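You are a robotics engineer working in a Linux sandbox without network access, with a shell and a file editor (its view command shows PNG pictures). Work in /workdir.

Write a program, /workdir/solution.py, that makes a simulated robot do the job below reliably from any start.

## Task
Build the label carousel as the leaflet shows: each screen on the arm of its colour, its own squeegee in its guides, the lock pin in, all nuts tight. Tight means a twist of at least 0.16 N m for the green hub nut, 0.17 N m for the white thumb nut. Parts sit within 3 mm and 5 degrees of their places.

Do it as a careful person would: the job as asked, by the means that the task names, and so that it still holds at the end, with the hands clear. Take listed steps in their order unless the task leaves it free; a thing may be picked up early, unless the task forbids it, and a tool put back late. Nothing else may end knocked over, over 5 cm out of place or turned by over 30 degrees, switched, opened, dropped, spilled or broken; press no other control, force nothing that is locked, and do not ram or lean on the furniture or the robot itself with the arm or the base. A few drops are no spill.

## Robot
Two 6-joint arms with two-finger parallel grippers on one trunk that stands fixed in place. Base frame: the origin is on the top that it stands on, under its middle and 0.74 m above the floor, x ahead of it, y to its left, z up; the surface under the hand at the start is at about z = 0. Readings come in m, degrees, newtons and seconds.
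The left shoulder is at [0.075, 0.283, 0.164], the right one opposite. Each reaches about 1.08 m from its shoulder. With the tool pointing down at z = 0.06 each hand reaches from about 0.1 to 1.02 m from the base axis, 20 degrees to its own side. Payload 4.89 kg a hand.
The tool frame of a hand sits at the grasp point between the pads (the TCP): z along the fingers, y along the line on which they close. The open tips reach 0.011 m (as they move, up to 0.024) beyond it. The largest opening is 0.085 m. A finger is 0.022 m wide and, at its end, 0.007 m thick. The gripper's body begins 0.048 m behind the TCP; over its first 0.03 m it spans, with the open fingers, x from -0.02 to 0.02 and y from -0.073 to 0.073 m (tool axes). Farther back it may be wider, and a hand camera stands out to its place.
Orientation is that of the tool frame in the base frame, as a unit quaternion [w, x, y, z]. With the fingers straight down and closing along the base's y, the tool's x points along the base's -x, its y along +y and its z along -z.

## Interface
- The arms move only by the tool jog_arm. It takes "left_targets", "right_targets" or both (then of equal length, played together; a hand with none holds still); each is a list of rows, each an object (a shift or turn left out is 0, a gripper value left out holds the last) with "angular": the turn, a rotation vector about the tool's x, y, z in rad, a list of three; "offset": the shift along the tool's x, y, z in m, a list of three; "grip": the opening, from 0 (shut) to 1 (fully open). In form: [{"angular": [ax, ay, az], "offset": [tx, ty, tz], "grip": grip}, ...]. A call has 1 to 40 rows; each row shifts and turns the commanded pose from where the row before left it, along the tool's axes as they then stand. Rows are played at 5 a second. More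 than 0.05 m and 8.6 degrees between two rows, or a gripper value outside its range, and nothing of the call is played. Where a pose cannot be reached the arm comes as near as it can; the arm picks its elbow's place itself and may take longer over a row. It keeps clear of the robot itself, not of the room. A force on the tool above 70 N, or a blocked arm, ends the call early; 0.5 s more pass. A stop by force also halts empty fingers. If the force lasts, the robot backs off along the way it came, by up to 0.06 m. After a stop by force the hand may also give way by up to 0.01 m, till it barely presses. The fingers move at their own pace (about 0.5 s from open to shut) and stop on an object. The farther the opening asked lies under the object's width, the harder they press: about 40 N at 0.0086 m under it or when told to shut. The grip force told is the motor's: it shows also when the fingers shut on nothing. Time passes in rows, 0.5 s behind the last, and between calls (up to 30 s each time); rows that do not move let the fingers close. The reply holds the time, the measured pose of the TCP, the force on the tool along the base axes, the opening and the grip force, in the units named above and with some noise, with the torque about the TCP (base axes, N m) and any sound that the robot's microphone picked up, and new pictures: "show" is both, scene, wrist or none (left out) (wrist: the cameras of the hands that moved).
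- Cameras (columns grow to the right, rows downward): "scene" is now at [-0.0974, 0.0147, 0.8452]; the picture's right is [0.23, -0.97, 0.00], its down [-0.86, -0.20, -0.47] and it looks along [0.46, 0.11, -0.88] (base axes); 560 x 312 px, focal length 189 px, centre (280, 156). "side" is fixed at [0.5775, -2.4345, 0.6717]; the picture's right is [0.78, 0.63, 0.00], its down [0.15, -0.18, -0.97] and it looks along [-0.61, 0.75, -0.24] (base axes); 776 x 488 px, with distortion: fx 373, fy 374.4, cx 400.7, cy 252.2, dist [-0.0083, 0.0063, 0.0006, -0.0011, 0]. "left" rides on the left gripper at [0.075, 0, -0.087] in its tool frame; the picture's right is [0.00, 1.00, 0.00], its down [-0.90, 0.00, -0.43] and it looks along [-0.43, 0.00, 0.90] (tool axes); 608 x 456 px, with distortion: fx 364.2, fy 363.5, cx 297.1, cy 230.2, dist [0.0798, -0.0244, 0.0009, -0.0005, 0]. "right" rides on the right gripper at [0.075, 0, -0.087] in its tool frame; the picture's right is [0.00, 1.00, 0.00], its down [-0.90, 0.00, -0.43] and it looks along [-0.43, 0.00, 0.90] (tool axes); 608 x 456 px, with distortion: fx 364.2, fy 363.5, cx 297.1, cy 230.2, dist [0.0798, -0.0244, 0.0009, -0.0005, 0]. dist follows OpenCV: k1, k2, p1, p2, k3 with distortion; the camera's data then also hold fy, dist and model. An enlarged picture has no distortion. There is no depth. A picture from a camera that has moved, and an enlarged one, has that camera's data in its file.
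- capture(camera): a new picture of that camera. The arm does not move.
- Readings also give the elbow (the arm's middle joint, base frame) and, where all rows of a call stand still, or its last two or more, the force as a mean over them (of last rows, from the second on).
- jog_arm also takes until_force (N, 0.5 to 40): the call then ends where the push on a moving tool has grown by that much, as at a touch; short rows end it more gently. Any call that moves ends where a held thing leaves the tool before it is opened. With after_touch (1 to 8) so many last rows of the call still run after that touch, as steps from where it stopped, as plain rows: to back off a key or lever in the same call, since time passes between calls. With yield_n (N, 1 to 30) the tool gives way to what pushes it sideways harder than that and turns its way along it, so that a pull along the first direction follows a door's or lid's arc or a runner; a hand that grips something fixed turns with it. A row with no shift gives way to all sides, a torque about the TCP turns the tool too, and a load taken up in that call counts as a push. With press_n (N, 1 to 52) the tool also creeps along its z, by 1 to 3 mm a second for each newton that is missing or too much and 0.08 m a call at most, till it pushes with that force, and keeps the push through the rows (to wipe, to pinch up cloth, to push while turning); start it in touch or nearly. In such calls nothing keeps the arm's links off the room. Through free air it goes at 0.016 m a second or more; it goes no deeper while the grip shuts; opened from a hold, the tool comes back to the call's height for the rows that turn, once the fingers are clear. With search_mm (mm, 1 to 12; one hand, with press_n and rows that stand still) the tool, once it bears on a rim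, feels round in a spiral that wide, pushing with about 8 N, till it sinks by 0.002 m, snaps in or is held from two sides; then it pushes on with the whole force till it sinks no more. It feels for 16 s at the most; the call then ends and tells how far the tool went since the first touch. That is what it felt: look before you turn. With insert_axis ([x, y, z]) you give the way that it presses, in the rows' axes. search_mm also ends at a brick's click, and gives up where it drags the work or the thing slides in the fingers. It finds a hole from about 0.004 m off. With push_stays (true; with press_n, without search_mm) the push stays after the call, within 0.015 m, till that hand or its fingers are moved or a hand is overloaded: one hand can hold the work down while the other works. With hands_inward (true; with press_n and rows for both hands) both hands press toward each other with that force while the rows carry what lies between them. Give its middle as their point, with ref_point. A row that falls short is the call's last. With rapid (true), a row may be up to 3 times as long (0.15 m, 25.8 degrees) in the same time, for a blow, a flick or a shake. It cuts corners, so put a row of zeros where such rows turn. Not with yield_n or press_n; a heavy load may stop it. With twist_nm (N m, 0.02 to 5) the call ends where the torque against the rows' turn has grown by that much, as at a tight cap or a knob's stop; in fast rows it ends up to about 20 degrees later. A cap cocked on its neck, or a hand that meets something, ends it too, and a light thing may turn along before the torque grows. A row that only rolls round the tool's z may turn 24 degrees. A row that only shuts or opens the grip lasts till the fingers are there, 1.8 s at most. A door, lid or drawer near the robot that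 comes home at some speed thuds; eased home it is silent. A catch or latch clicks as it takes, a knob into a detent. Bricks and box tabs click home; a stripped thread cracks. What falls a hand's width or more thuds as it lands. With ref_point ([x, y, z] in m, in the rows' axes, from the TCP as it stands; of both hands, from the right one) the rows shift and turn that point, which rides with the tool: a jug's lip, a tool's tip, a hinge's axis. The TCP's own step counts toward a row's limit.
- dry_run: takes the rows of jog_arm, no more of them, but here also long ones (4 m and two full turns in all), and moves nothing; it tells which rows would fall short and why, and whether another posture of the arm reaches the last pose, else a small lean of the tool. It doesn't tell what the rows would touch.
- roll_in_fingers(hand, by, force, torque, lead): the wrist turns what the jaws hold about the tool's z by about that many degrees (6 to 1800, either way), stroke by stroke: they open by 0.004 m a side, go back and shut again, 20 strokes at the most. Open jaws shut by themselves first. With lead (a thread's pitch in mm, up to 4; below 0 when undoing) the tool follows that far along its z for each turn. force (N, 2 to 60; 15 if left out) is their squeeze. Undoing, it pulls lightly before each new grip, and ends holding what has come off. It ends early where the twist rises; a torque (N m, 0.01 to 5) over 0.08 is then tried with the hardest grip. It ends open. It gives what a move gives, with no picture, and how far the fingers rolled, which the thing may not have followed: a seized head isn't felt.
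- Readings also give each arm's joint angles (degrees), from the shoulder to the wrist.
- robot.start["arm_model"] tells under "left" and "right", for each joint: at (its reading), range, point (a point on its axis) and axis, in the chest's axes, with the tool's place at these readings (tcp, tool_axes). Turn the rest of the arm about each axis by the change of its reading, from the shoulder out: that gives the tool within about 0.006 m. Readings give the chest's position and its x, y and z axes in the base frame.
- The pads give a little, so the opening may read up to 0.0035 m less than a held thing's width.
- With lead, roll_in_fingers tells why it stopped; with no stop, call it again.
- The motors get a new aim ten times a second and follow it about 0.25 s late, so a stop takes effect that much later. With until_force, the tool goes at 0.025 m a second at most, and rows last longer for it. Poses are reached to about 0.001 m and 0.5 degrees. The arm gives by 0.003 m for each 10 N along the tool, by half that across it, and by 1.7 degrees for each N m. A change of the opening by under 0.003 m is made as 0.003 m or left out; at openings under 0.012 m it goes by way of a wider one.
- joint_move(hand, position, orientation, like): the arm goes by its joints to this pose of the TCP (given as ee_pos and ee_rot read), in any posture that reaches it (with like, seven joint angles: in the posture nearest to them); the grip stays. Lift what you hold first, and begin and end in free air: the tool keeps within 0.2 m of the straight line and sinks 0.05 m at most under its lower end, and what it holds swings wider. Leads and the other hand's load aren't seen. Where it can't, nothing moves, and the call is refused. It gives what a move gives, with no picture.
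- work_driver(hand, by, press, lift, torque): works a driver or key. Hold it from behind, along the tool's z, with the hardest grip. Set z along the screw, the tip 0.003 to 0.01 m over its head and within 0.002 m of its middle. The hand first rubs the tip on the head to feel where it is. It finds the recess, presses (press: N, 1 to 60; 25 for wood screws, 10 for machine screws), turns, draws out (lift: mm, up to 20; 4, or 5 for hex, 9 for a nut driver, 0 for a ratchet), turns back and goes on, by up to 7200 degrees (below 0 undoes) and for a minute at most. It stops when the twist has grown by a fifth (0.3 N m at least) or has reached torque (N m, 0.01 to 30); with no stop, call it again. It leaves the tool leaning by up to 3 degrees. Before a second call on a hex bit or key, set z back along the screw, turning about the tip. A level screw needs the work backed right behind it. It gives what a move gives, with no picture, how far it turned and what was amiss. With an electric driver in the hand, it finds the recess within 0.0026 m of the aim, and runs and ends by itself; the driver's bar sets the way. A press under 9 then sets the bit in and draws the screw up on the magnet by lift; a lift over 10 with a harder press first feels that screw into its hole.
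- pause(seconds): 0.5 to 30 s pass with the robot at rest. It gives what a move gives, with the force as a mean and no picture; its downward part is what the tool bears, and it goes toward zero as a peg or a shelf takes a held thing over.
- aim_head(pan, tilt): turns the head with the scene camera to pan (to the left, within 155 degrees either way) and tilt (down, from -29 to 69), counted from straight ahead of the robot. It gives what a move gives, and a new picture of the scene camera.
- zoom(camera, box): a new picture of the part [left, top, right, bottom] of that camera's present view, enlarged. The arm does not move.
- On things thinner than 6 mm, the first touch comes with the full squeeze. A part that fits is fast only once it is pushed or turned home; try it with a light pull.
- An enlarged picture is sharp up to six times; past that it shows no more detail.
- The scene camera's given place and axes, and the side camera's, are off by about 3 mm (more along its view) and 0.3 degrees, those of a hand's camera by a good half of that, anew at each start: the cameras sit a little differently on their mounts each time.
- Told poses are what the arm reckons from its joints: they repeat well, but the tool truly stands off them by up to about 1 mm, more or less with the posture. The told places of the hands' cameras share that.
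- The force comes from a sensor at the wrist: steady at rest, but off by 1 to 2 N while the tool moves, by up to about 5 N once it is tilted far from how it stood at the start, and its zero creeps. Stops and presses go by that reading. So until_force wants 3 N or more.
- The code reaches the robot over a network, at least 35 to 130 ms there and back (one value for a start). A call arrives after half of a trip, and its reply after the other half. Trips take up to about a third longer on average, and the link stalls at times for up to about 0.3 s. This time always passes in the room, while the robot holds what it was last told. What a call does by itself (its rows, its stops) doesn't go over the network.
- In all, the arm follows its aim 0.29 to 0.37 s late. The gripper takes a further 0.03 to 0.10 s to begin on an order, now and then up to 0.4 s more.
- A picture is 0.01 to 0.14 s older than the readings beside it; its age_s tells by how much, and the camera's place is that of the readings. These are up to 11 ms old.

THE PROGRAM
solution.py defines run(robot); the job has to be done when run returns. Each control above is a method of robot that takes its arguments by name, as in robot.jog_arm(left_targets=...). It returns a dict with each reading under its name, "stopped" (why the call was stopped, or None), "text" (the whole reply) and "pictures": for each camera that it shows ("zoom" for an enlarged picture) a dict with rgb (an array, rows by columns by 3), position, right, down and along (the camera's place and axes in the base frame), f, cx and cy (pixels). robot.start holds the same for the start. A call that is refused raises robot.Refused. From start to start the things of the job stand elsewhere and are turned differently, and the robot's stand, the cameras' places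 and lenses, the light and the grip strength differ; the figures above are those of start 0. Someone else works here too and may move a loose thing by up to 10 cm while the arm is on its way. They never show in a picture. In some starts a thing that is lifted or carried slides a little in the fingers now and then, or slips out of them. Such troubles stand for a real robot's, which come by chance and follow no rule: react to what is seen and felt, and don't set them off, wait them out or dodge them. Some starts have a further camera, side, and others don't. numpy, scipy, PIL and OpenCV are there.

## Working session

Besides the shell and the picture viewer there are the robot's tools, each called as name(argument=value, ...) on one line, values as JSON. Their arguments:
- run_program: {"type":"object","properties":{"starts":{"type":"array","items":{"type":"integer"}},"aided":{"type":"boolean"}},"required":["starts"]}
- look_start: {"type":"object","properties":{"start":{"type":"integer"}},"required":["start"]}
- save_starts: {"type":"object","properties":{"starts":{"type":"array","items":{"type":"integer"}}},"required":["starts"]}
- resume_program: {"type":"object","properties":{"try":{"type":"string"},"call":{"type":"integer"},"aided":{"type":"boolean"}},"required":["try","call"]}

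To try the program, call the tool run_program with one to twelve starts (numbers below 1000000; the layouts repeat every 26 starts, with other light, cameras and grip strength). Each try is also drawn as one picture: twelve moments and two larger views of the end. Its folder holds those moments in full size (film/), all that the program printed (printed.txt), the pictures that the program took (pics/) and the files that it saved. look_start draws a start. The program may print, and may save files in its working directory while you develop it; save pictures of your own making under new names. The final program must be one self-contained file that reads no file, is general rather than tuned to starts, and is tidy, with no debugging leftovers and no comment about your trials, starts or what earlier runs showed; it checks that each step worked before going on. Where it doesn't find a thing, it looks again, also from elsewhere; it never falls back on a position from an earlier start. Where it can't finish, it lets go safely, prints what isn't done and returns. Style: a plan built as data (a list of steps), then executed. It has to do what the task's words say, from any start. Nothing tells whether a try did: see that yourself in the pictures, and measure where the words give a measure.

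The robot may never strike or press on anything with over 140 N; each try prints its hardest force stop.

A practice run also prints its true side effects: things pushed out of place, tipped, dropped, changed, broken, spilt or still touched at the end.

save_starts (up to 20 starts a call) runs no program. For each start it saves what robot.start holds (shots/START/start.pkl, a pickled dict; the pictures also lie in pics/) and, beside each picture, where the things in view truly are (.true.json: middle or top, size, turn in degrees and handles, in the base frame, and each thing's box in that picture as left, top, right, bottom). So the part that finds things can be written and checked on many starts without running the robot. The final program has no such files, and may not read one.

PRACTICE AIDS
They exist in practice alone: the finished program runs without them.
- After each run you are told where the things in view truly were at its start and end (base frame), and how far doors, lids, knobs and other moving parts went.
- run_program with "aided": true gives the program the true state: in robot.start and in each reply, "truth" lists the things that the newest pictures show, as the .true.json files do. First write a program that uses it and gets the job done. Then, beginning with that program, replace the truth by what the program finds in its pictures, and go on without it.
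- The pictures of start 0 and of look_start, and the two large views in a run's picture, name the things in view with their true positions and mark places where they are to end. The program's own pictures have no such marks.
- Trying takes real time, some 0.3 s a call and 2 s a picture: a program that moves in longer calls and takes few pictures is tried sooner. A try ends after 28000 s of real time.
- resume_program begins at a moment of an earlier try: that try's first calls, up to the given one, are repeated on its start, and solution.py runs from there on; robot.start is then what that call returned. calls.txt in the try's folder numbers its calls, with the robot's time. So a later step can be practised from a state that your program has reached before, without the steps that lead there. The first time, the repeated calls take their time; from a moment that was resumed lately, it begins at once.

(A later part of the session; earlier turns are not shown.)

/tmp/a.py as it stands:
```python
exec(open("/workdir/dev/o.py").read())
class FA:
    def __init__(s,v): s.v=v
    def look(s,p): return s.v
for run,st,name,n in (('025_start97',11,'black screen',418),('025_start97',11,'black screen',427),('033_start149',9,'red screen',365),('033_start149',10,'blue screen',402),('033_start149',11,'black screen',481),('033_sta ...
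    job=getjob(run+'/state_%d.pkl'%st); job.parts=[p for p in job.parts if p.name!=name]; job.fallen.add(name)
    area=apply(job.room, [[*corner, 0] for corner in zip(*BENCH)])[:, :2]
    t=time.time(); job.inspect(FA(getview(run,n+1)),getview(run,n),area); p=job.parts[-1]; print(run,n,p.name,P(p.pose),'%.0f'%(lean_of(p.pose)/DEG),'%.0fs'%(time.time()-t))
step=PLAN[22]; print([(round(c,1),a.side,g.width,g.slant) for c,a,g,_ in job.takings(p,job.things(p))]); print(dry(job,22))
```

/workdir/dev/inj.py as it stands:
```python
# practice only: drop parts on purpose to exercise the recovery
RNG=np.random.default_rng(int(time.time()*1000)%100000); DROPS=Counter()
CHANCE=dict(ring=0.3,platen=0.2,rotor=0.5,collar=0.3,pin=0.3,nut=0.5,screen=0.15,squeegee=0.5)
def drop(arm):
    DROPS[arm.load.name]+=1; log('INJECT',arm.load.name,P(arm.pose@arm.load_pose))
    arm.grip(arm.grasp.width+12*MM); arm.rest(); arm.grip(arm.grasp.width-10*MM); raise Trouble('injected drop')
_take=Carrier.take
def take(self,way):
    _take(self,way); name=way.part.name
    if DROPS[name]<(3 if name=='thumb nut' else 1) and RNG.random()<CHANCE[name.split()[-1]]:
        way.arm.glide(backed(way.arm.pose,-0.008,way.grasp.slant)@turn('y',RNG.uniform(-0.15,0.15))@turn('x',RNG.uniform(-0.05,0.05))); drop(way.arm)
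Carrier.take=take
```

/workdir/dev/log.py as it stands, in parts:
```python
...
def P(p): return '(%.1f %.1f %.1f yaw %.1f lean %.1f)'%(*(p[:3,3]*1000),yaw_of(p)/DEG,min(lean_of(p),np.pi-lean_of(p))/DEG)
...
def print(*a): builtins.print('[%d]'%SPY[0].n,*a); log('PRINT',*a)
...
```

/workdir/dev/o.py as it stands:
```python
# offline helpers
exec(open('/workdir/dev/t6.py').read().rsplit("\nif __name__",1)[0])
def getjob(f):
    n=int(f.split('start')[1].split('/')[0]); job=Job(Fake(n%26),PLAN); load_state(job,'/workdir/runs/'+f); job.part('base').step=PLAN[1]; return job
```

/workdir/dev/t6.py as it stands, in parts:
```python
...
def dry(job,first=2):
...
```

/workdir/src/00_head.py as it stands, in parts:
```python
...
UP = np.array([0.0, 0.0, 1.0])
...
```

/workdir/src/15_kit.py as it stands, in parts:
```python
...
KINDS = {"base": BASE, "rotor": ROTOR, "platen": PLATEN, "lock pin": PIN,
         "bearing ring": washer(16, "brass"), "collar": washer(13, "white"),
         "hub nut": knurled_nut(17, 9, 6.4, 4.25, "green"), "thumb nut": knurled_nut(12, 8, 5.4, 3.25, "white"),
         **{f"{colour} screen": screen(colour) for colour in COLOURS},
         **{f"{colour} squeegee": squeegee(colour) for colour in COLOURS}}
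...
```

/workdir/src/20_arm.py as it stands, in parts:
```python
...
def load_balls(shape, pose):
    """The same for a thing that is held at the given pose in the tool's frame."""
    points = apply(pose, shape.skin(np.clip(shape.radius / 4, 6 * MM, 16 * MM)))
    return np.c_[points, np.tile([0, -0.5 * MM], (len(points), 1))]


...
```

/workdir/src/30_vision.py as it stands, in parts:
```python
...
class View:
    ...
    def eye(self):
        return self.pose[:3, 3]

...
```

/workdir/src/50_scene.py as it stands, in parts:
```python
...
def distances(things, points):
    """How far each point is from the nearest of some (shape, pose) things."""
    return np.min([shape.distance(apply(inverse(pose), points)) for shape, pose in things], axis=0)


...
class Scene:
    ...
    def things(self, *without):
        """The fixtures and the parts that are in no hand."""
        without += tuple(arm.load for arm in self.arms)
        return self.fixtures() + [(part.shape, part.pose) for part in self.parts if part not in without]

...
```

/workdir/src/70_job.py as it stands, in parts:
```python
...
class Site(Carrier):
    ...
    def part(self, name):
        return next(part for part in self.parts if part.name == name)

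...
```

run_program(starts=[130,131,134,138,139,140])

```text
start 130: the program crashed; ended at 0 s after 0 calls; force stops 0; side effects: none; picture: runs/034_start130/film.png
truly, at the start (base frame, m): carousel base middle [0.339, 0.26, 0.047], turned -90.0 degrees; white platen middle [0.379, 0.152, 0.006], turned -81.0 degrees; four-armed rotor middle [0.4, 0.498, 0.017], turned -90.0 degrees; white collar middle [0.621, -0.036, 0.004], turned 137.0 degrees; yellow screen middle [0.523, 0.124, 0.014], turned 3.0 degrees; small yellow squeegee middle [0.517, -0.019, 0.033], turned -90.0 degrees; red screen middle [0.27, 0.367, 0.014], turned 90.0 degrees; small red squeegee middle [0.449, -0.019, 0.033], turned -90.0 degrees; blue screen middle [0.528, 0.404, 0.014], turned 179.0 degrees; small blue squeegee middle [0.551, -0.019, 0.033], turned -90.0 degrees; black screen middle [0.275, 0.117, 0.014], turned 0.0 degrees; small black squeegee middle [0.483, -0.019, 0.033], turned -90.0 degrees; orange lock pin middle [0.556, 0.262, 0.007], turned 24.0 degrees; white thumb nut middle [0.54, -0.114, 0.008], turned 53.0 degrees; white thumb nut middle [0.438, 0.06, 0.008], turned -123.0 degrees; carousel leaflet middle [0.692, 0.26, 0.133], turned -90.0 degrees
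truly, at the end (base frame, m): carousel base middle [0.339, 0.26, 0.047], turned -90.0 degrees; white platen middle [0.379, 0.152, 0.006], turned -81.0 degrees; four-armed rotor middle [0.4, 0.498, 0.017], turned -90.0 degrees; white collar middle [0.621, -0.036, 0.004], turned 137.0 degrees; yellow screen middle [0.523, 0.124, 0.014], turned 3.0 degrees; small yellow squeegee middle [0.517, -0.019, 0.033], turned -90.0 degrees; red screen middle [0.27, 0.367, 0.014], turned 90.0 degrees; small red squeegee middle [0.449, -0.019, 0.033], turned -90.0 degrees; blue screen middle [0.528, 0.404, 0.014], turned 179.0 degrees; small blue squeegee middle [0.551, -0.019, 0.033], turned -90.0 degrees; black screen middle [0.275, 0.117, 0.014], turned 0.0 degrees; small black squeegee middle [0.483, -0.019, 0.033], turned -90.0 degrees; orange lock pin middle [0.556, 0.262, 0.007], turned 24.0 degrees; white thumb nut middle [0.54, -0.114, 0.008], turned 53.0 degrees; white thumb nut middle [0.438, 0.06, 0.008], turned -123.0 degrees; carousel leaflet middle [0.692, 0.26, 0.133], turned -90.0 degrees
Traceback (most recent call last):
  File "solution.py", line 1413
    return Part(part.name, shift(*shifts[np.argmax([*gaps < 0.5 * MM, True])]) @ part.pose)
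                                                          ^
SyntaxError: invalid syntax

start 131: the program crashed; ended at 0 s after 0 calls; force stops 0; side effects: none; picture: runs/034_start131/film.png
truly, at the start (base frame, m): carousel base middle [0.265, 0.21, 0.047], turned -91.0 degrees; white platen middle [0.344, 0.093, 0.006], turned -93.0 degrees; brass bearing ring middle [0.253, -0.134, 0.004], turned -143.0 degrees; four-armed rotor middle [0.421, 0.426, 0.017], turned -5.0 degrees; white collar middle [0.134, -0.004, 0.004], turned 41.0 degrees; yellow screen middle [0.475, 0.067, 0.014], turned 0.0 degrees; small yellow squeegee middle [0.467, -0.069, 0.033], turned -90.0 degrees; red screen middle [0.233, 0.404, 0.014], turned 117.0 degrees; small red squeegee middle [0.399, -0.069, 0.033], turned -90.0 degrees; blue screen middle [0.455, 0.25, 0.014], turned -177.0 degrees; small blue squeegee middle [0.501, -0.069, 0.033], turned -90.0 degrees; black screen middle [0.24, 0.066, 0.014], turned -3.0 degrees; small black squeegee middle [0.433, -0.069, 0.033], turned -90.0 degrees; green hub nut middle [0.508, -0.15, 0.008], turned 109.0 degrees; white thumb nut middle [0.17, -0.205, 0.008], turned 94.0 degrees; carousel leaflet middle [0.64, 0.225, 0.133], turned -91.0 degrees
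truly, at the end (base frame, m): carousel base middle [0.265, 0.21, 0.047], turned -91.0 degrees; white platen middle [0.344, 0.093, 0.006], turned -93.0 degrees; brass bearing ring middle [0.253, -0.134, 0.004], turned -143.0 degrees; four-armed rotor middle [0.421, 0.426, 0.017], turned -5.0 degrees; white collar middle [0.134, -0.004, 0.004], turned 41.0 degrees; yellow screen middle [0.475, 0.067, 0.014], turned 0.0 degrees; small yellow squeegee middle [0.467, -0.069, 0.033], turned -90.0 degrees; red screen middle [0.233, 0.404, 0.014], turned 117.0 degrees; small red squeegee middle [0.399, -0.069, 0.033], turned -90.0 degrees; blue screen middle [0.455, 0.25, 0.014], turned -177.0 degrees; small blue squeegee middle [0.501, -0.069, 0.033], turned -90.0 degrees; black screen middle [0.24, 0.066, 0.014], turned -3.0 degrees; small black squeegee middle [0.433, -0.069, 0.033], turned -90.0 degrees; green hub nut middle [0.508, -0.15, 0.008], turned 109.0 degrees; white thumb nut middle [0.17, -0.205, 0.008], turned 94.0 degrees; carousel leaflet middle [0.64, 0.225, 0.133], turned -91.0 degrees
Traceback (most recent call last):
  File "solution.py", line 1413
    return Part(part.name, shift(*shifts[np.argmax([*gaps < 0.5 * MM, True])]) @ part.pose)
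                                                          ^
SyntaxError: invalid syntax

start 134: the program crashed; ended at 0 s after 0 calls; force stops 0; side effects: none; picture: runs/034_start134/film.png
truly, at the start (base frame, m): carousel base middle [0.348, 0.262, 0.047], turned -90.0 degrees; white platen middle [0.142, 0.285, 0.006], turned -166.0 degrees; brass bearing ring middle [0.399, 0.157, 0.004], turned 36.0 degrees; four-armed rotor middle [0.4, 0.498, 0.017], turned -90.0 degrees; white collar middle [0.159, 0.156, 0.004], turned 106.0 degrees; yellow screen middle [0.513, 0.121, 0.014], turned 1.0 degrees; small yellow squeegee middle [0.517, -0.019, 0.033], turned -90.0 degrees; red screen middle [0.238, 0.429, 0.014], turned 171.0 degrees; small red squeegee middle [0.449, -0.019, 0.033], turned -90.0 degrees; blue screen middle [0.525, 0.403, 0.014], turned 180.0 degrees; small blue squeegee middle [0.551, -0.019, 0.033], turned -90.0 degrees; black screen middle [0.284, 0.07, 0.014], turned 3.0 degrees; small black squeegee middle [0.483, -0.019, 0.033], turned -90.0 degrees; green hub nut middle [0.098, 0.13, 0.008], turned -179.0 degrees; white thumb nut middle [0.498, 0.261, 0.008], turned 119.0 degrees; white thumb nut middle [0.296, -0.054, 0.008], turned 48.0 degrees
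truly, at the end (base frame, m): carousel base middle [0.348, 0.262, 0.047], turned -90.0 degrees; white platen middle [0.142, 0.285, 0.006], turned -166.0 degrees; brass bearing ring middle [0.399, 0.157, 0.004], turned 36.0 degrees; four-armed rotor middle [0.4, 0.498, 0.017], turned -90.0 degrees; white collar middle [0.159, 0.156, 0.004], turned 106.0 degrees; yellow screen middle [0.513, 0.121, 0.014], turned 1.0 degrees; small yellow squeegee middle [0.517, -0.019, 0.033], turned -90.0 degrees; red screen middle [0.238, 0.429, 0.014], turned 171.0 degrees; small red squeegee middle [0.449, -0.019, 0.033], turned -90.0 degrees; blue screen middle [0.525, 0.403, 0.014], turned 180.0 degrees; small blue squeegee middle [0.551, -0.019, 0.033], turned -90.0 degrees; black screen middle [0.284, 0.07, 0.014], turned 3.0 degrees; small black squeegee middle [0.483, -0.019, 0.033], turned -90.0 degrees; green hub nut middle [0.098, 0.13, 0.008], turned -179.0 degrees; white thumb nut middle [0.498, 0.261, 0.008], turned 119.0 degrees; white thumb nut middle [0.296, -0.054, 0.008], turned 48.0 degrees
Traceback (most recent call last):
  File "solution.py", line 1413
    return Part(part.name, shift(*shifts[np.argmax([*gaps < 0.5 * MM, True])]) @ part.pose)
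                                                          ^
SyntaxError: invalid syntax

start 138: the program crashed; ended at 0 s after 0 calls; force stops 0; side effects: none; picture: runs/034_start138/film.png
truly, at the start (base frame, m): carousel base middle [0.347, 0.482, 0.047], turned -91.0 degrees; white platen middle [0.404, 0.35, 0.006], turned -80.0 degrees; brass bearing ring middle [0.285, 0.124, 0.004], turned -165.0 degrees; four-armed rotor middle [0.394, 0.677, 0.017], turned -89.0 degrees; white collar middle [0.63, 0.168, 0.004], turned -65.0 degrees; yellow screen middle [0.519, 0.333, 0.014], turned 0.0 degrees; small yellow squeegee middle [0.517, 0.181, 0.033], turned -90.0 degrees; red screen middle [0.127, 0.619, 0.014], turned -40.0 degrees; small red squeegee middle [0.449, 0.181, 0.033], turned -90.0 degrees; blue screen middle [0.525, 0.603, 0.014], turned 180.0 degrees; small blue squeegee middle [0.551, 0.181, 0.033], turned -90.0 degrees; black screen middle [0.298, 0.265, 0.014], turned -2.0 degrees; small black squeegee middle [0.483, 0.181, 0.033], turned -90.0 degrees; orange lock pin middle [0.269, 0.372, 0.007], turned 179.0 degrees; green hub nut middle [0.198, 0.275, 0.008], turned -3.0 degrees; white thumb nut middle [0.179, 0.191, 0.008], turned -134.0 degrees
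truly, at the end (base frame, m): carousel base middle [0.347, 0.482, 0.047], turned -91.0 degrees; white platen middle [0.404, 0.35, 0.006], turned -80.0 degrees; brass bearing ring middle [0.285, 0.124, 0.004], turned -165.0 degrees; four-armed rotor middle [0.394, 0.677, 0.017], turned -89.0 degrees; white collar middle [0.63, 0.168, 0.004], turned -65.0 degrees; yellow screen middle [0.519, 0.333, 0.014], turned 0.0 degrees; small yellow squeegee middle [0.517, 0.181, 0.033], turned -90.0 degrees; red screen middle [0.127, 0.619, 0.014], turned -40.0 degrees; small red squeegee middle [0.449, 0.181, 0.033], turned -90.0 degrees; blue screen middle [0.525, 0.603, 0.014], turned 180.0 degrees; small blue squeegee middle [0.551, 0.181, 0.033], turned -90.0 degrees; black screen middle [0.298, 0.265, 0.014], turned -2.0 degrees; small black squeegee middle [0.483, 0.181, 0.033], turned -90.0 degrees; orange lock pin middle [0.269, 0.372, 0.007], turned 179.0 degrees; green hub nut middle [0.198, 0.275, 0.008], turned -3.0 degrees; white thumb nut middle [0.179, 0.191, 0.008], turned -134.0 degrees
Traceback (most recent call last):
  File "solution.py", line 1413
    return Part(part.name, shift(*shifts[np.argmax([*gaps < 0.5 * MM, True])]) @ part.pose)
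                                                          ^
SyntaxError: invalid syntax

start 139: the program crashed; ended at 0 s after 0 calls; force stops 0; side effects: none; picture: runs/034_start139/film.png
truly, at the start (base frame, m): carousel base middle [0.345, 0.211, 0.047], turned -91.0 degrees; white platen middle [0.524, 0.215, 0.006], turned -81.0 degrees; brass bearing ring middle [0.35, 0.099, 0.004], turned -149.0 degrees; four-armed rotor middle [0.4, 0.448, 0.017], turned -90.0 degrees; white collar middle [0.208, 0.012, 0.004], turned -32.0 degrees; yellow screen middle [0.473, 0.072, 0.014], turned -115.0 degrees; small yellow squeegee middle [0.517, -0.069, 0.033], turned -90.0 degrees; red screen middle [0.275, 0.353, 0.014], turned -180.0 degrees; small red squeegee middle [0.449, -0.069, 0.033], turned -90.0 degrees; blue screen middle [0.536, 0.363, 0.014], turned -179.0 degrees; small blue squeegee middle [0.551, -0.069, 0.033], turned -90.0 degrees; black screen middle [0.14, 0.208, 0.014], turned 179.0 degrees; small black squeegee middle [0.483, -0.069, 0.033], turned -90.0 degrees; orange lock pin middle [0.413, 0.345, 0.007], turned 57.0 degrees; green hub nut middle [0.292, 0.014, 0.008], turned 159.0 degrees; white thumb nut middle [0.217, 0.087, 0.008], turned 162.0 degrees
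truly, at the end (base frame, m): carousel base middle [0.345, 0.211, 0.047], turned -91.0 degrees; white platen middle [0.524, 0.215, 0.006], turned -81.0 degrees; brass bearing ring middle [0.35, 0.099, 0.004], turned -149.0 degrees; four-armed rotor middle [0.4, 0.448, 0.017], turned -90.0 degrees; white collar middle [0.208, 0.012, 0.004], turned -32.0 degrees; yellow screen middle [0.473, 0.072, 0.014], turned -115.0 degrees; small yellow squeegee middle [0.517, -0.069, 0.033], turned -90.0 degrees; red screen middle [0.275, 0.353, 0.014], turned -180.0 degrees; small red squeegee middle [0.449, -0.069, 0.033], turned -90.0 degrees; blue screen middle [0.536, 0.363, 0.014], turned -179.0 degrees; small blue squeegee middle [0.551, -0.069, 0.033], turned -90.0 degrees; black screen middle [0.14, 0.208, 0.014], turned 179.0 degrees; small black squeegee middle [0.483, -0.069, 0.033], turned -90.0 degrees; orange lock pin middle [0.413, 0.345, 0.007], turned 57.0 degrees; green hub nut middle [0.292, 0.014, 0.008], turned 159.0 degrees; white thumb nut middle [0.217, 0.087, 0.008], turned 162.0 degrees
Traceback (most recent call last):
  File "solution.py", line 1413
    return Part(part.name, shift(*shifts[np.argmax([*gaps < 0.5 * MM, True])]) @ part.pose)
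                                                          ^
SyntaxError: invalid syntax

start 140: the program crashed; ended at 0 s after 0 calls; force stops 0; side effects: none; picture: runs/034_start140/film.png
truly, at the start (base frame, m): carousel base middle [0.339, 0.46, 0.047], turned -90.0 degrees; white platen middle [0.374, 0.354, 0.006], turned -92.0 degrees; brass bearing ring middle [0.339, 0.184, 0.004], turned -176.0 degrees; four-armed rotor middle [0.373, 0.695, 0.017], turned 94.0 degrees; white collar middle [0.255, 0.088, 0.004], turned -174.0 degrees; yellow screen middle [0.525, 0.317, 0.014], turned 0.0 degrees; small yellow squeegee middle [0.517, 0.181, 0.033], turned -90.0 degrees; red screen middle [0.143, 0.593, 0.014], turned -28.0 degrees; small red squeegee middle [0.449, 0.181, 0.033], turned -90.0 degrees; blue screen middle [0.52, 0.6, 0.014], turned 177.0 degrees; small blue squeegee middle [0.551, 0.181, 0.033], turned -90.0 degrees; black screen middle [0.203, 0.337, 0.014], turned 100.0 degrees; small black squeegee middle [0.483, 0.181, 0.033], turned -90.0 degrees; orange lock pin middle [0.494, 0.493, 0.007], turned 53.0 degrees; green hub nut middle [0.257, 0.225, 0.008], turned -86.0 degrees; white thumb nut middle [0.617, 0.21, 0.008], turned -31.0 degrees
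truly, at the end (base frame, m): carousel base middle [0.339, 0.46, 0.047], turned -90.0 degrees; white platen middle [0.374, 0.354, 0.006], turned -92.0 degrees; brass bearing ring middle [0.339, 0.184, 0.004], turned -176.0 degrees; four-armed rotor middle [0.373, 0.695, 0.017], turned 94.0 degrees; white collar middle [0.255, 0.088, 0.004], turned -174.0 degrees; yellow screen middle [0.525, 0.317, 0.014], turned 0.0 degrees; small yellow squeegee middle [0.517, 0.181, 0.033], turned -90.0 degrees; red screen middle [0.143, 0.593, 0.014], turned -28.0 degrees; small red squeegee middle [0.449, 0.181, 0.033], turned -90.0 degrees; blue screen middle [0.52, 0.6, 0.014], turned 177.0 degrees; small blue squeegee middle [0.551, 0.181, 0.033], turned -90.0 degrees; black screen middle [0.203, 0.337, 0.014], turned 100.0 degrees; small black squeegee middle [0.483, 0.181, 0.033], turned -90.0 degrees; orange lock pin middle [0.494, 0.493, 0.007], turned 53.0 degrees; green hub nut middle [0.257, 0.225, 0.008], turned -86.0 degrees; white thumb nut middle [0.617, 0.21, 0.008], turned -31.0 degrees
Traceback (most recent call last):
  File "solution.py", line 1413
    return Part(part.name, shift(*shifts[np.argmax([*gaps < 0.5 * MM, True])]) @ part.pose)
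                                                          ^
SyntaxError: invalid syntax
```

```bash
cd /workdir && sed -i 's/np.argmax(\[\*gaps < 0.5 \* MM, True\])/np.append(gaps < 0.5 * MM, True).argmax()/' src/50_scene.py && python /tmp/a.py | cut -c1-150; python dev/build.py log.py inj.py r1.py; python dev/lint.py; dev/all6.sh 0 6 17 19 20 25 15 7
```

```text
025_start97 418 black screen (244.8 611.2 13.1 yaw 160.5 lean 5.5) 174 30s
025_start97 427 black screen (244.8 611.0 13.0 yaw 160.5 lean 5.5) 175 36s
033_start149 365 red screen (142.8 826.3 0.0 yaw -83.9 lean 0.0) 0 26s
033_start149 402 blue screen (528.0 592.1 -0.1 yaw 91.6 lean 0.0) 0 13s
033_start149 481 black screen (337.4 492.4 -0.0 yaw 160.6 lean 0.0) 0 34s
033_start149 1101 blue squeegee (601.3 354.5 5.1 yaw -74.4 lean 90.0) 90 8s
[(np.float64(1.4), 'right', 0.054, False), (np.float64(1.6), 'right', 0.054, False), (np.float64(1.8), 'right', 0.054, False), (np.float64(2.2), 'righ
['h0.52 l12', '<bluQ r3.2>', 'bluQ:l1.7', 'v0/16']
2476 lines
undefined set()
unknown attrs {('self', 'name')}
unused {'run', '_'}
long []
0 h0.52 l31 <locpin l2.9> locpin:l1.8 <redS r1.1> srr srr srr srr v8/14 12s
6 <locpin r1.6> <blaS r0.3> <tn r0.0> DRAGr[ 89. -26.  -5.] h0.52 l30 <redS r2.7 side30> <blaS r0.3> <col l0.1> locpin:r1.7 <tn l2.3> srr srr srr srr v8/0 33s
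7 h0.52 l26 <locpin l1.7> locpin:l1.8 <tn r2.7> redS:l2.8 <tn r0.0> <tn r0.0> sll sll sll sll v5/14 10s
15 h0.52 l32 <pla l3.4 side13> <locpin l2.2> locpin:r1.8 <hubnut l0.5> yelS:r1.6 <redS l1.5> <tn r1.9/ side5> sll sll sll sll v6/14 12s
17 h1.09 l19 <pla r2.8 side10> <locpin l3.7> locpin:r1.8 <redS l2.6 side20> blaS:r2.0 sll sll sll sll yelQ:l1.6 v5/10 10s
19 h0.52 l20 <pla l2.3> <locpin l3.2> locpin:l1.8 <hubnut r0.1> blaS:l1.7 <tn l1.7> <tn l3.7/> <tn l0.9> <tn r0.2> sll sll sll sll v0/15 13s
20 h0.52 l26 <locpin l2.4> locpin:r1.8 <tn l4.6/ side3> <redS l0.8> <tn r0.2> sll sll sll sll v6/10 16s
25 h0.52 l33 <col r0.7> <locpin l4.5> locpin:l1.9 <bluS l1.2> <blaS r2.0> <tn l3.8/ side6> sll sll sll sll v0/14 12s
```

```bash
cd /workdir && python - <<'EOF'
exec(open("/workdir/dev/o.py").read())
for run in ('033_start149','025_start97'):
    job=getjob(run+'/state_11.pkl'); p=job.part('black screen'); red=job.part('red screen'); print(P(p.pose),P(red.pose))
    print([round(1e3*distances(job.things(p),p.skin+h*UP).min(),1) for h in np.arange(0.03,0.13,0.01)])
    print(dry(job,11)[:3])
print({k:len(load_balls(v.shape,np.eye(4))) for k,v in KINDS.items()})
EOF
grep -n "WAY black\|check black" runs/025_start97/log.txt | head -4 | cut -c1-200
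```

```text
(401.9 399.0 0.2 yaw -170.5 lean 0.1) (411.0 575.3 66.3 yaw -99.0 lean 4.6)
[np.float64(5.7), np.float64(-3.7), np.float64(-2.1), np.float64(-4.0), np.float64(1.9), np.float64(5.9), np.float64(12.2), np.float64(21.5), np.float64(31.3), np.float64(41.1)]
['h0.52 l18', '<blaS l1.9/>', '<tn l1.8>']
(402.7 397.8 0.0 yaw -170.7 lean 0.1) (411.2 575.2 66.0 yaw -99.9 lean 4.2)
[np.float64(6.8), np.float64(-2.6), np.float64(-3.0), np.float64(-2.9), np.float64(1.0), np.float64(7.8), np.float64(12.5), np.float64(21.2), np.float64(30.7), np.float64(40.5)]
['h0.52 l18', '<blaS l1.9/>', '<tn l1.5>']
{'base': 91, 'rotor': 86, 'platen': 48, 'lock pin': 28, 'bearing ring': 27, 'collar': 21, 'hub nut': 43, 'thumb nut': 33, 'yellow screen': 84, 'red screen': 84, 'blue screen': 84, 'black screen': 84, 'yellow squeegee': 53, 'red squeegee': 53, 'blue squeegee': 53, 'black squeegee': 53}
23:[49 t83 c12]   check black screen (402.7 397.8 0.0 yaw -170.7 lean 0.1) score 0.86 n 490 col 0.28 OK
206:[401 t664 c67] WAY black screen left cost 2.02 pick (300.5 342.9 31.6 yaw -170.7 lean 30.1) place (161.5 699.3 31.5 yaw -120.0 lean 30.0)
208:[405 t671 c68]   check black screen (402.7 397.9 0.1 yaw -170.7 lean 0.0) score 0.89 n 442 col 0.30 OK
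215:[419 t690 c74]   check black screen (244.5 611.5 0.1 yaw 161.3 lean 0.0) score 0.56 n 317 col 0.34 OK
```

run_program(starts=[130,131,134,138,139,140])

```text
start 130: the program ran to its end; ended at 1525 s after 710 calls; force stops 0; side effects: none; picture: runs/035_start130/film.png
truly, at the start (base frame, m): carousel base middle [0.339, 0.26, 0.047], turned -90.0 degrees; white platen middle [0.379, 0.152, 0.006], turned -81.0 degrees; four-armed rotor middle [0.4, 0.498, 0.017], turned -90.0 degrees; white collar middle [0.621, -0.036, 0.004], turned 137.0 degrees; yellow screen middle [0.523, 0.124, 0.014], turned 3.0 degrees; small yellow squeegee middle [0.517, -0.019, 0.033], turned -90.0 degrees; red screen middle [0.27, 0.367, 0.014], turned 90.0 degrees; small red squeegee middle [0.449, -0.019, 0.033], turned -90.0 degrees; blue screen middle [0.528, 0.404, 0.014], turned 179.0 degrees; small blue squeegee middle [0.551, -0.019, 0.033], turned -90.0 degrees; black screen middle [0.275, 0.117, 0.014], turned 0.0 degrees; small black squeegee middle [0.483, -0.019, 0.033], turned -90.0 degrees; orange lock pin middle [0.556, 0.262, 0.007], turned 24.0 degrees; white thumb nut middle [0.54, -0.114, 0.008], turned 53.0 degrees; white thumb nut middle [0.438, 0.06, 0.008], turned -123.0 degrees; carousel leaflet middle [0.692, 0.26, 0.133], turned -90.0 degrees
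truly, at the end (base frame, m): carousel base middle [0.339, 0.26, 0.047], turned -90.0 degrees; white platen middle [0.272, 0.26, 0.052], turned -90.0 degrees; four-armed rotor middle [0.4, 0.259, 0.071], turned -91.0 degrees; yellow screen middle [0.296, 0.262, 0.076], turned -92.0 degrees; small yellow squeegee middle [0.517, -0.019, 0.033], turned -90.0 degrees; red screen middle [0.395, 0.155, 0.076], turned -4.0 degrees; small red squeegee middle [0.449, -0.019, 0.033], turned -90.0 degrees; blue screen middle [0.504, 0.256, 0.076], turned 87.0 degrees; small blue squeegee middle [0.551, -0.019, 0.033], turned -90.0 degrees; black screen middle [0.402, 0.364, 0.074], turned 179.0 degrees; small black squeegee middle [0.483, -0.019, 0.033], turned -90.0 degrees; orange lock pin middle [0.374, 0.234, 0.061], turned -125.0 degrees; white thumb nut middle [0.625, -0.038, 0.011], turned 130.0 degrees; exposure box leaflet middle [0.692, -0.4, 0.133], turned -90.0 degrees; exposure box middle [0.45, -0.4, 0.038], turned -90.0 degrees
[124] slide on rotor (base): injected drop
[124] slide on rotor (base): the rotor is not in the fingers
[189] lock lock pin (rotor): injected drop
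[189] lock lock pin (rotor): the lock pin is not in the fingers
[221] lock lock pin (rotor): the lock pin is not where it was
[275] screw on hub nut (rotor): injected drop
[275] screw on hub nut (rotor): the hub nut is not in the fingers
[463] screw on thumb nut (yellow screen): injected drop
[463] screw on thumb nut (yellow screen): the thumb nut is not in the fingers
[629] screw on thumb nut (black screen): the thumb nut has moved
[633] screw on thumb nut (black screen): the thumb nut is not where it was
[638] screw on thumb nut (black screen): the thumb nut cannot be reached
[645] screw on thumb nut (black screen): the thumb nut cannot be reached
[651] screw on thumb nut (black screen): the thumb nut cannot be reached
[657] screw on thumb nut (black screen): the thumb nut cannot be reached
[661] screw on thumb nut (black screen): the thumb nut cannot be reached
[672] screw on thumb nut (black screen): the thumb nut is not where it was
[677] screw on thumb nut (black screen): the thumb nut cannot be reached
[682] screw on thumb nut (black screen): the thumb nut cannot be reached
[708] screw on thumb nut (black screen): injected drop
[708] screw on thumb nut (black screen): the thumb nut is not in the fingers
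[708] FAILED 15 thumb nut

start 131: the program ran to its end; ended at 1507 s after 535 calls; force stops 1, the hardest at 107 N; side effects: none; picture: runs/035_start131/film.png
truly, at the start (base frame, m): carousel base middle [0.265, 0.21, 0.047], turned -91.0 degrees; white platen middle [0.344, 0.093, 0.006], turned -93.0 degrees; brass bearing ring middle [0.253, -0.134, 0.004], turned -143.0 degrees; four-armed rotor middle [0.421, 0.426, 0.017], turned -5.0 degrees; white collar middle [0.134, -0.004, 0.004], turned 41.0 degrees; yellow screen middle [0.475, 0.067, 0.014], turned 0.0 degrees; small yellow squeegee middle [0.467, -0.069, 0.033], turned -90.0 degrees; red screen middle [0.233, 0.404, 0.014], turned 117.0 degrees; small red squeegee middle [0.399, -0.069, 0.033], turned -90.0 degrees; blue screen middle [0.455, 0.25, 0.014], turned -177.0 degrees; small blue squeegee middle [0.501, -0.069, 0.033], turned -90.0 degrees; black screen middle [0.24, 0.066, 0.014], turned -3.0 degrees; small black squeegee middle [0.433, -0.069, 0.033], turned -90.0 degrees; green hub nut middle [0.508, -0.15, 0.008], turned 109.0 degrees; white thumb nut middle [0.17, -0.205, 0.008], turned 94.0 degrees; carousel leaflet middle [0.64, 0.225, 0.133], turned -91.0 degrees
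truly, at the end (base frame, m): 
[5] get ready: the left arm did not get where it was sent (stopped in row 18 (left hand): the force on the tool passed its limit at 107 N (the readings are from after the stop); the commanded pose is now the measured one)
[161] slide on rotor (base): injected drop
[161] slide on rotor (base): the rotor is not in the fingers
[223] lock lock pin (rotor): injected drop
[223] lock lock pin (rotor): the lock pin is not in the fingers
[298] screw on hub nut (rotor): injected drop
[298] screw on hub nut (rotor): the hub nut is not in the fingers
[344] screw on hub nut (rotor): the hub nut is not where it was
[365] screw on hub nut (rotor): the hub nut has moved
[371] screw on hub nut (rotor): the hub nut has moved
[375] screw on hub nut (rotor): the hub nut is not where it was
[392] screw on hub nut (rotor): the hub nut cannot be reached
[477] screw on hub nut (rotor): the hub nut cannot be reached
[487] screw on hub nut (rotor): the hub nut is not where it was
[507] screw on hub nut (rotor): the hub nut is not where it was
[517] screw on hub nut (rotor): the hub nut is not where it was
[533] screw on hub nut (rotor): the hub nut cannot be reached
[533] FAILED 7 hub nut

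start 134: the program ran to its end; ended at 1453 s after 707 calls; force stops 0; side effects: none; picture: runs/035_start134/film.png
truly, at the start (base frame, m): carousel base middle [0.348, 0.262, 0.047], turned -90.0 degrees; white platen middle [0.142, 0.285, 0.006], turned -166.0 degrees; brass bearing ring middle [0.399, 0.157, 0.004], turned 36.0 degrees; four-armed rotor middle [0.4, 0.498, 0.017], turned -90.0 degrees; white collar middle [0.159, 0.156, 0.004], turned 106.0 degrees; yellow screen middle [0.513, 0.121, 0.014], turned 1.0 degrees; small yellow squeegee middle [0.517, -0.019, 0.033], turned -90.0 degrees; red screen middle [0.238, 0.429, 0.014], turned 171.0 degrees; small red squeegee middle [0.449, -0.019, 0.033], turned -90.0 degrees; blue screen middle [0.525, 0.403, 0.014], turned 180.0 degrees; small blue squeegee middle [0.551, -0.019, 0.033], turned -90.0 degrees; black screen middle [0.284, 0.07, 0.014], turned 3.0 degrees; small black squeegee middle [0.483, -0.019, 0.033], turned -90.0 degrees; green hub nut middle [0.098, 0.13, 0.008], turned -179.0 degrees; white thumb nut middle [0.498, 0.261, 0.008], turned 119.0 degrees; white thumb nut middle [0.296, -0.054, 0.008], turned 48.0 degrees
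truly, at the end (base frame, m): carousel base middle [0.349, 0.262, 0.047], turned -90.0 degrees; white platen middle [0.281, 0.262, 0.052], turned 90.0 degrees; brass bearing ring middle [0.41, 0.262, 0.05], turned 88.0 degrees; four-armed rotor middle [0.409, 0.263, 0.071], turned -89.0 degrees; yellow screen middle [0.305, 0.261, 0.076], turned -89.0 degrees; small yellow squeegee middle [0.517, -0.019, 0.033], turned -90.0 degrees; red screen middle [0.412, 0.158, 0.074], turned 1.0 degrees; small red squeegee middle [0.449, -0.019, 0.033], turned -90.0 degrees; blue screen middle [0.514, 0.263, 0.075], turned 89.0 degrees; small blue squeegee middle [0.551, -0.019, 0.033], turned -90.0 degrees; black screen middle [0.409, 0.367, 0.074], turned -180.0 degrees; small black squeegee middle [0.483, -0.019, 0.033], turned -90.0 degrees; green hub nut middle [0.41, 0.262, 0.09], turned -178.0 degrees; white thumb nut middle [0.53, 0.217, 0.011], turned 46.0 degrees; white thumb nut middle [0.297, -0.054, 0.008], turned 51.0 degrees; white thumb nut middle [0.349, 0.262, 0.085], turned -107.0 degrees
[89] slide on bearing ring (base): injected drop
[89] slide on bearing ring (base): the bearing ring is not in the fingers
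[127] slide on platen (base): the right arm did not get where it was sent (stopped in row 6 (right hand): the held thing left the tool; the commanded pose is now the measured one)
[127] slide on platen (base): the platen is not in the fingers
[195] slide on collar (rotor): injected drop
[195] slide on collar (rotor): the collar is not in the fingers
[249] lock lock pin (rotor): the lock pin does not go down
[268] lock lock pin (rotor): the lock pin does not go down
[329] screw on hub nut (rotor): injected drop
[329] screw on hub nut (rotor): the hub nut is not in the fingers
[419] slide on yellow screen (rotor): injected drop
[419] slide on yellow screen (rotor): the yellow screen is not in the fingers
[492] slide on blue screen (rotor): injected drop
[492] slide on blue screen (rotor): the thumb nut is not in the fingers
[557] screw on thumb nut (yellow screen): injected drop
[557] screw on thumb nut (yellow screen): the thumb nut is not in the fingers
[577] screw on thumb nut (yellow screen): injected drop
[577] screw on thumb nut (yellow screen): the thumb nut is not in the fingers
[635] screw on thumb nut (red screen): the thumb nut is not where it was
[641] screw on thumb nut (red screen): the thumb nut cannot be reached
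[646] screw on thumb nut (red screen): the thumb nut cannot be reached
[654] screw on thumb nut (red screen): the thumb nut has moved
[654] screw on thumb nut (red screen): the thumb nut cannot be reached
[660] screw on thumb nut (red screen): the thumb nut cannot be reached
[664] screw on thumb nut (red screen): the thumb nut cannot be reached
[668] screw on thumb nut (red screen): the thumb nut cannot be reached
[677] screw on thumb nut (red screen): the thumb nut is not where it was
[689] screw on thumb nut (red screen): the thumb nut is not where it was
[694] screw on thumb nut (red screen): the thumb nut cannot be reached
[705] screw on thumb nut (red screen): the thumb nut is not where it was
[705] FAILED 13 thumb nut

start 138: the program ran to its end; ended at 2705 s after 654 calls; force stops 0; side effects: none; picture: runs/035_start138/film.png
truly, at the start (base frame, m): carousel base middle [0.347, 0.482, 0.047], turned -91.0 degrees; white platen middle [0.404, 0.35, 0.006], turned -80.0 degrees; brass bearing ring middle [0.285, 0.124, 0.004], turned -165.0 degrees; four-armed rotor middle [0.394, 0.677, 0.017], turned -89.0 degrees; white collar middle [0.63, 0.168, 0.004], turned -65.0 degrees; yellow screen middle [0.519, 0.333, 0.014], turned 0.0 degrees; small yellow squeegee middle [0.517, 0.181, 0.033], turned -90.0 degrees; red screen middle [0.127, 0.619, 0.014], turned -40.0 degrees; small red squeegee middle [0.449, 0.181, 0.033], turned -90.0 degrees; blue screen middle [0.525, 0.603, 0.014], turned 180.0 degrees; small blue squeegee middle [0.551, 0.181, 0.033], turned -90.0 degrees; black screen middle [0.298, 0.265, 0.014], turned -2.0 degrees; small black squeegee middle [0.483, 0.181, 0.033], turned -90.0 degrees; orange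 lock pin middle [0.269, 0.372, 0.007], turned 179.0 degrees; green hub nut middle [0.198, 0.275, 0.008], turned -3.0 degrees; white thumb nut middle [0.179, 0.191, 0.008], turned -134.0 degrees
truly, at the end (base frame, m): carousel base middle [0.347, 0.482, 0.047], turned -91.0 degrees; white platen middle [0.28, 0.483, 0.052], turned -91.0 degrees; four-armed rotor middle [0.407, 0.48, 0.071], turned -91.0 degrees; white collar middle [0.408, 0.48, 0.078], turned -84.0 degrees; yellow screen middle [0.512, 0.336, 0.014], turned 7.0 degrees; small yellow squeegee middle [0.517, 0.181, 0.033], turned -90.0 degrees; red screen middle [0.127, 0.619, 0.014], turned -40.0 degrees; small red squeegee middle [0.449, 0.181, 0.033], turned -90.0 degrees; blue screen middle [0.29, 0.701, 0.014], turned -90.0 degrees; small blue squeegee middle [0.551, 0.181, 0.033], turned -90.0 degrees; black screen middle [0.291, 0.221, 0.014], turned 30.0 degrees; small black squeegee middle [0.483, 0.181, 0.033], turned -90.0 degrees; orange lock pin middle [0.382, 0.456, 0.061], turned -96.0 degrees; green hub nut middle [0.235, 0.358, 0.016], turned -144.0 degrees; white thumb nut middle [0.179, 0.191, 0.008], turned -134.0 degrees; white thumb nut middle [0.19, 0.086, 0.008], turned 36.0 degrees
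[134] slide on rotor (base): injected drop
[134] slide on rotor (base): the rotor is not in the fingers
[245] screw on hub nut (rotor): injected drop
[245] screw on hub nut (rotor): the hub nut is not in the fingers
[252] screw on hub nut (rotor): the hub nut cannot be reached
[261] screw on hub nut (rotor): the hub nut is not where it was
[386] screw on hub nut (rotor): injected drop
[386] screw on hub nut (rotor): the yellow screen is not in the fingers
[395] screw on hub nut (rotor): the hub nut is not where it was
[421] screw on hub nut (rotor): the hub nut is not where it was
[453] screw on hub nut (rotor): the hub nut is not where it was
[603] screw on hub nut (rotor): the hub nut is not where it was
[648] screw on hub nut (rotor): the hub nut cannot be reached
[652] screw on hub nut (rotor): the hub nut cannot be reached
[652] FAILED 7 hub nut

start 139: the program ran to its end; ended at 878 s after 376 calls; force stops 0; side effects: none; picture: runs/035_start139/film.png
truly, at the start (base frame, m): carousel base middle [0.345, 0.211, 0.047], turned -91.0 degrees; white platen middle [0.524, 0.215, 0.006], turned -81.0 degrees; brass bearing ring middle [0.35, 0.099, 0.004], turned -149.0 degrees; four-armed rotor middle [0.4, 0.448, 0.017], turned -90.0 degrees; white collar middle [0.208, 0.012, 0.004], turned -32.0 degrees; yellow screen middle [0.473, 0.072, 0.014], turned -115.0 degrees; small yellow squeegee middle [0.517, -0.069, 0.033], turned -90.0 degrees; red screen middle [0.275, 0.353, 0.014], turned -180.0 degrees; small red squeegee middle [0.449, -0.069, 0.033], turned -90.0 degrees; blue screen middle [0.536, 0.363, 0.014], turned -179.0 degrees; small blue squeegee middle [0.551, -0.069, 0.033], turned -90.0 degrees; black screen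 middle [0.14, 0.208, 0.014], turned 179.0 degrees; small black squeegee middle [0.483, -0.069, 0.033], turned -90.0 degrees; orange lock pin middle [0.413, 0.345, 0.007], turned 57.0 degrees; green hub nut middle [0.292, 0.014, 0.008], turned 159.0 degrees; white thumb nut middle [0.217, 0.087, 0.008], turned 162.0 degrees
truly, at the end (base frame, m): 
[224] screw on hub nut (rotor): the hub nut is not in the fingers
[244] screw on hub nut (rotor): injected drop
[244] screw on hub nut (rotor): the hub nut is not in the fingers
[275] screw on hub nut (rotor): the red screen is not where it was
[297] screw on hub nut (rotor): injected drop
[297] screw on hub nut (rotor): the red screen is not in the fingers
[331] screw on hub nut (rotor): the hub nut is not where it was
[336] screw on hub nut (rotor): the hub nut cannot be reached
[344] screw on hub nut (rotor): the hub nut has moved
[348] screw on hub nut (rotor): the hub nut is not where it was
[354] screw on hub nut (rotor): the hub nut cannot be reached
[374] screw on hub nut (rotor): the hub nut cannot be reached
[374] FAILED 7 hub nut

start 140: the program ran to its end; ended at 2053 s after 918 calls; force stops 0; side effects: none; picture: runs/035_start140/film.png
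truly, at the start (base frame, m): carousel base middle [0.339, 0.46, 0.047], turned -90.0 degrees; white platen middle [0.374, 0.354, 0.006], turned -92.0 degrees; brass bearing ring middle [0.339, 0.184, 0.004], turned -176.0 degrees; four-armed rotor middle [0.373, 0.695, 0.017], turned 94.0 degrees; white collar middle [0.255, 0.088, 0.004], turned -174.0 degrees; yellow screen middle [0.525, 0.317, 0.014], turned 0.0 degrees; small yellow squeegee middle [0.517, 0.181, 0.033], turned -90.0 degrees; red screen middle [0.143, 0.593, 0.014], turned -28.0 degrees; small red squeegee middle [0.449, 0.181, 0.033], turned -90.0 degrees; blue screen middle [0.52, 0.6, 0.014], turned 177.0 degrees; small blue squeegee middle [0.551, 0.181, 0.033], turned -90.0 degrees; black screen middle [0.203, 0.337, 0.014], turned 100.0 degrees; small black squeegee middle [0.483, 0.181, 0.033], turned -90.0 degrees; orange lock pin middle [0.494, 0.493, 0.007], turned 53.0 degrees; green hub nut middle [0.257, 0.225, 0.008], turned -86.0 degrees; white thumb nut middle [0.617, 0.21, 0.008], turned -31.0 degrees
truly, at the end (base frame, m): carousel base middle [0.339, 0.46, 0.047], turned -90.0 degrees; white platen middle [0.272, 0.46, 0.052], turned -90.0 degrees; four-armed rotor middle [0.4, 0.46, 0.071], turned -89.0 degrees; yellow screen middle [0.295, 0.46, 0.076], turned -91.0 degrees; small yellow squeegee middle [0.517, 0.181, 0.033], turned -90.0 degrees; red screen middle [0.398, 0.355, 0.076], turned -2.0 degrees; small red squeegee middle [0.449, 0.181, 0.033], turned -90.0 degrees; blue screen middle [0.504, 0.461, 0.074], turned 91.0 degrees; small blue squeegee middle [0.551, 0.181, 0.033], turned -90.0 degrees; black screen middle [0.4, 0.564, 0.074], turned 179.0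 degrees; small black squeegee middle [0.483, 0.181, 0.033], turned -90.0 degrees; orange lock pin middle [0.374, 0.434, 0.061], turned -6.0 degrees; green hub nut middle [0.4, 0.46, 0.09], turned -110.0 degrees; white thumb nut middle [0.34, 0.459, 0.085], turned 41.0 degrees; white thumb nut middle [0.407, 0.377, 0.011], turned -134.0 degrees; white thumb nut middle [0.38, 0.224, 0.008], turned 6.0 degrees
[109] slide on platen (base): injected drop
[109] slide on platen (base): the platen is not in the fingers
[193] lock lock pin (rotor): the lock pin is not in the fingers
[212] lock lock pin (rotor): injected drop
[212] lock lock pin (rotor): the lock pin is not in the fingers
[274] screw on hub nut (rotor): injected drop
[274] screw on hub nut (rotor): the hub nut is not in the fingers
[291] screw on hub nut (rotor): the hub nut is not where it was
[316] screw on hub nut (rotor): injected drop
[316] screw on hub nut (rotor): the blue screen is not in the fingers
[352] screw on hub nut (rotor): the hub nut is not in the fingers
[357] screw on hub nut (rotor): the hub nut cannot be reached
[389] screw on hub nut (rotor): the hub nut is not where it was
[524] slide on yellow screen (rotor): injected drop
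[524] slide on yellow screen (rotor): the yellow screen is not in the fingers
[709] screw on thumb nut (red screen): injected drop
[709] screw on thumb nut (red screen): the thumb nut is not in the fingers
[734] screw on thumb nut (red screen): injected drop
[734] screw on thumb nut (red screen): the thumb nut is not in the fingers
[753] screw on thumb nut (red screen): injected drop
[753] screw on thumb nut (red screen): the thumb nut is not in the fingers
[831] screw on thumb nut (blue screen): the thumb nut cannot be reached
[836] screw on thumb nut (blue screen): the thumb nut cannot be reached
[847] screw on thumb nut (blue screen): the thumb nut is not where it was
[864] screw on thumb nut (blue screen): the thumb nut is not in the fingers
[869] screw on thumb nut (blue screen): the thumb nut cannot be reached
[879] screw on thumb nut (blue screen): the thumb nut is not where it was
[884] screw on thumb nut (blue screen): the thumb nut cannot be reached
[893] screw on thumb nut (blue screen): the thumb nut cannot be reached
[897] screw on thumb nut (blue screen): the thumb nut cannot be reached
[903] screw on thumb nut (blue screen): the thumb nut cannot be reached
[911] screw on thumb nut (blue screen): the thumb nut is not where it was
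[916] screw on thumb nut (blue screen): the thumb nut cannot be reached
[916] FAILED 14 thumb nut
```

```bash
cd /workdir; ls; wc -l src/*; cat dev/lg.sh; ls runs | tail -20
```

```text
dev
pics
runs
shots
solution.py
src
start0
   102 src/00_head.py
   155 src/10_shapes.py
   131 src/15_kit.py
   264 src/20_arm.py
   164 src/30_vision.py
    91 src/35_find.py
   142 src/40_hands.py
   417 src/50_scene.py
   158 src/60_ways.py
   137 src/65_carry.py
   559 src/70_job.py
    43 src/90_plan.py
  2363 total
#!/bin/bash
# lg.sh run [from] [to]: compact log
grep -v "check.*no$\|joints allow a turn about the tool's z of: \[[-0-9., ]*\]$\|touch$\|mount \[" /workdir/runs/$1*/log.txt | awk -v a=${2:-0} -v b=${3:-99999} '{n=substr($1,2)+0; if(n>=a&&n<=b) print}' | cut -c1-${W:-210}
031_start72
032_start72
033_start132
033_start135
033_start137
033_start147
033_start149
033_start155
034_start130
034_start131
034_start134
034_start138
034_start139
034_start140
035_start130
035_start131
035_start134
035_start138
035_start139
035_start140
```

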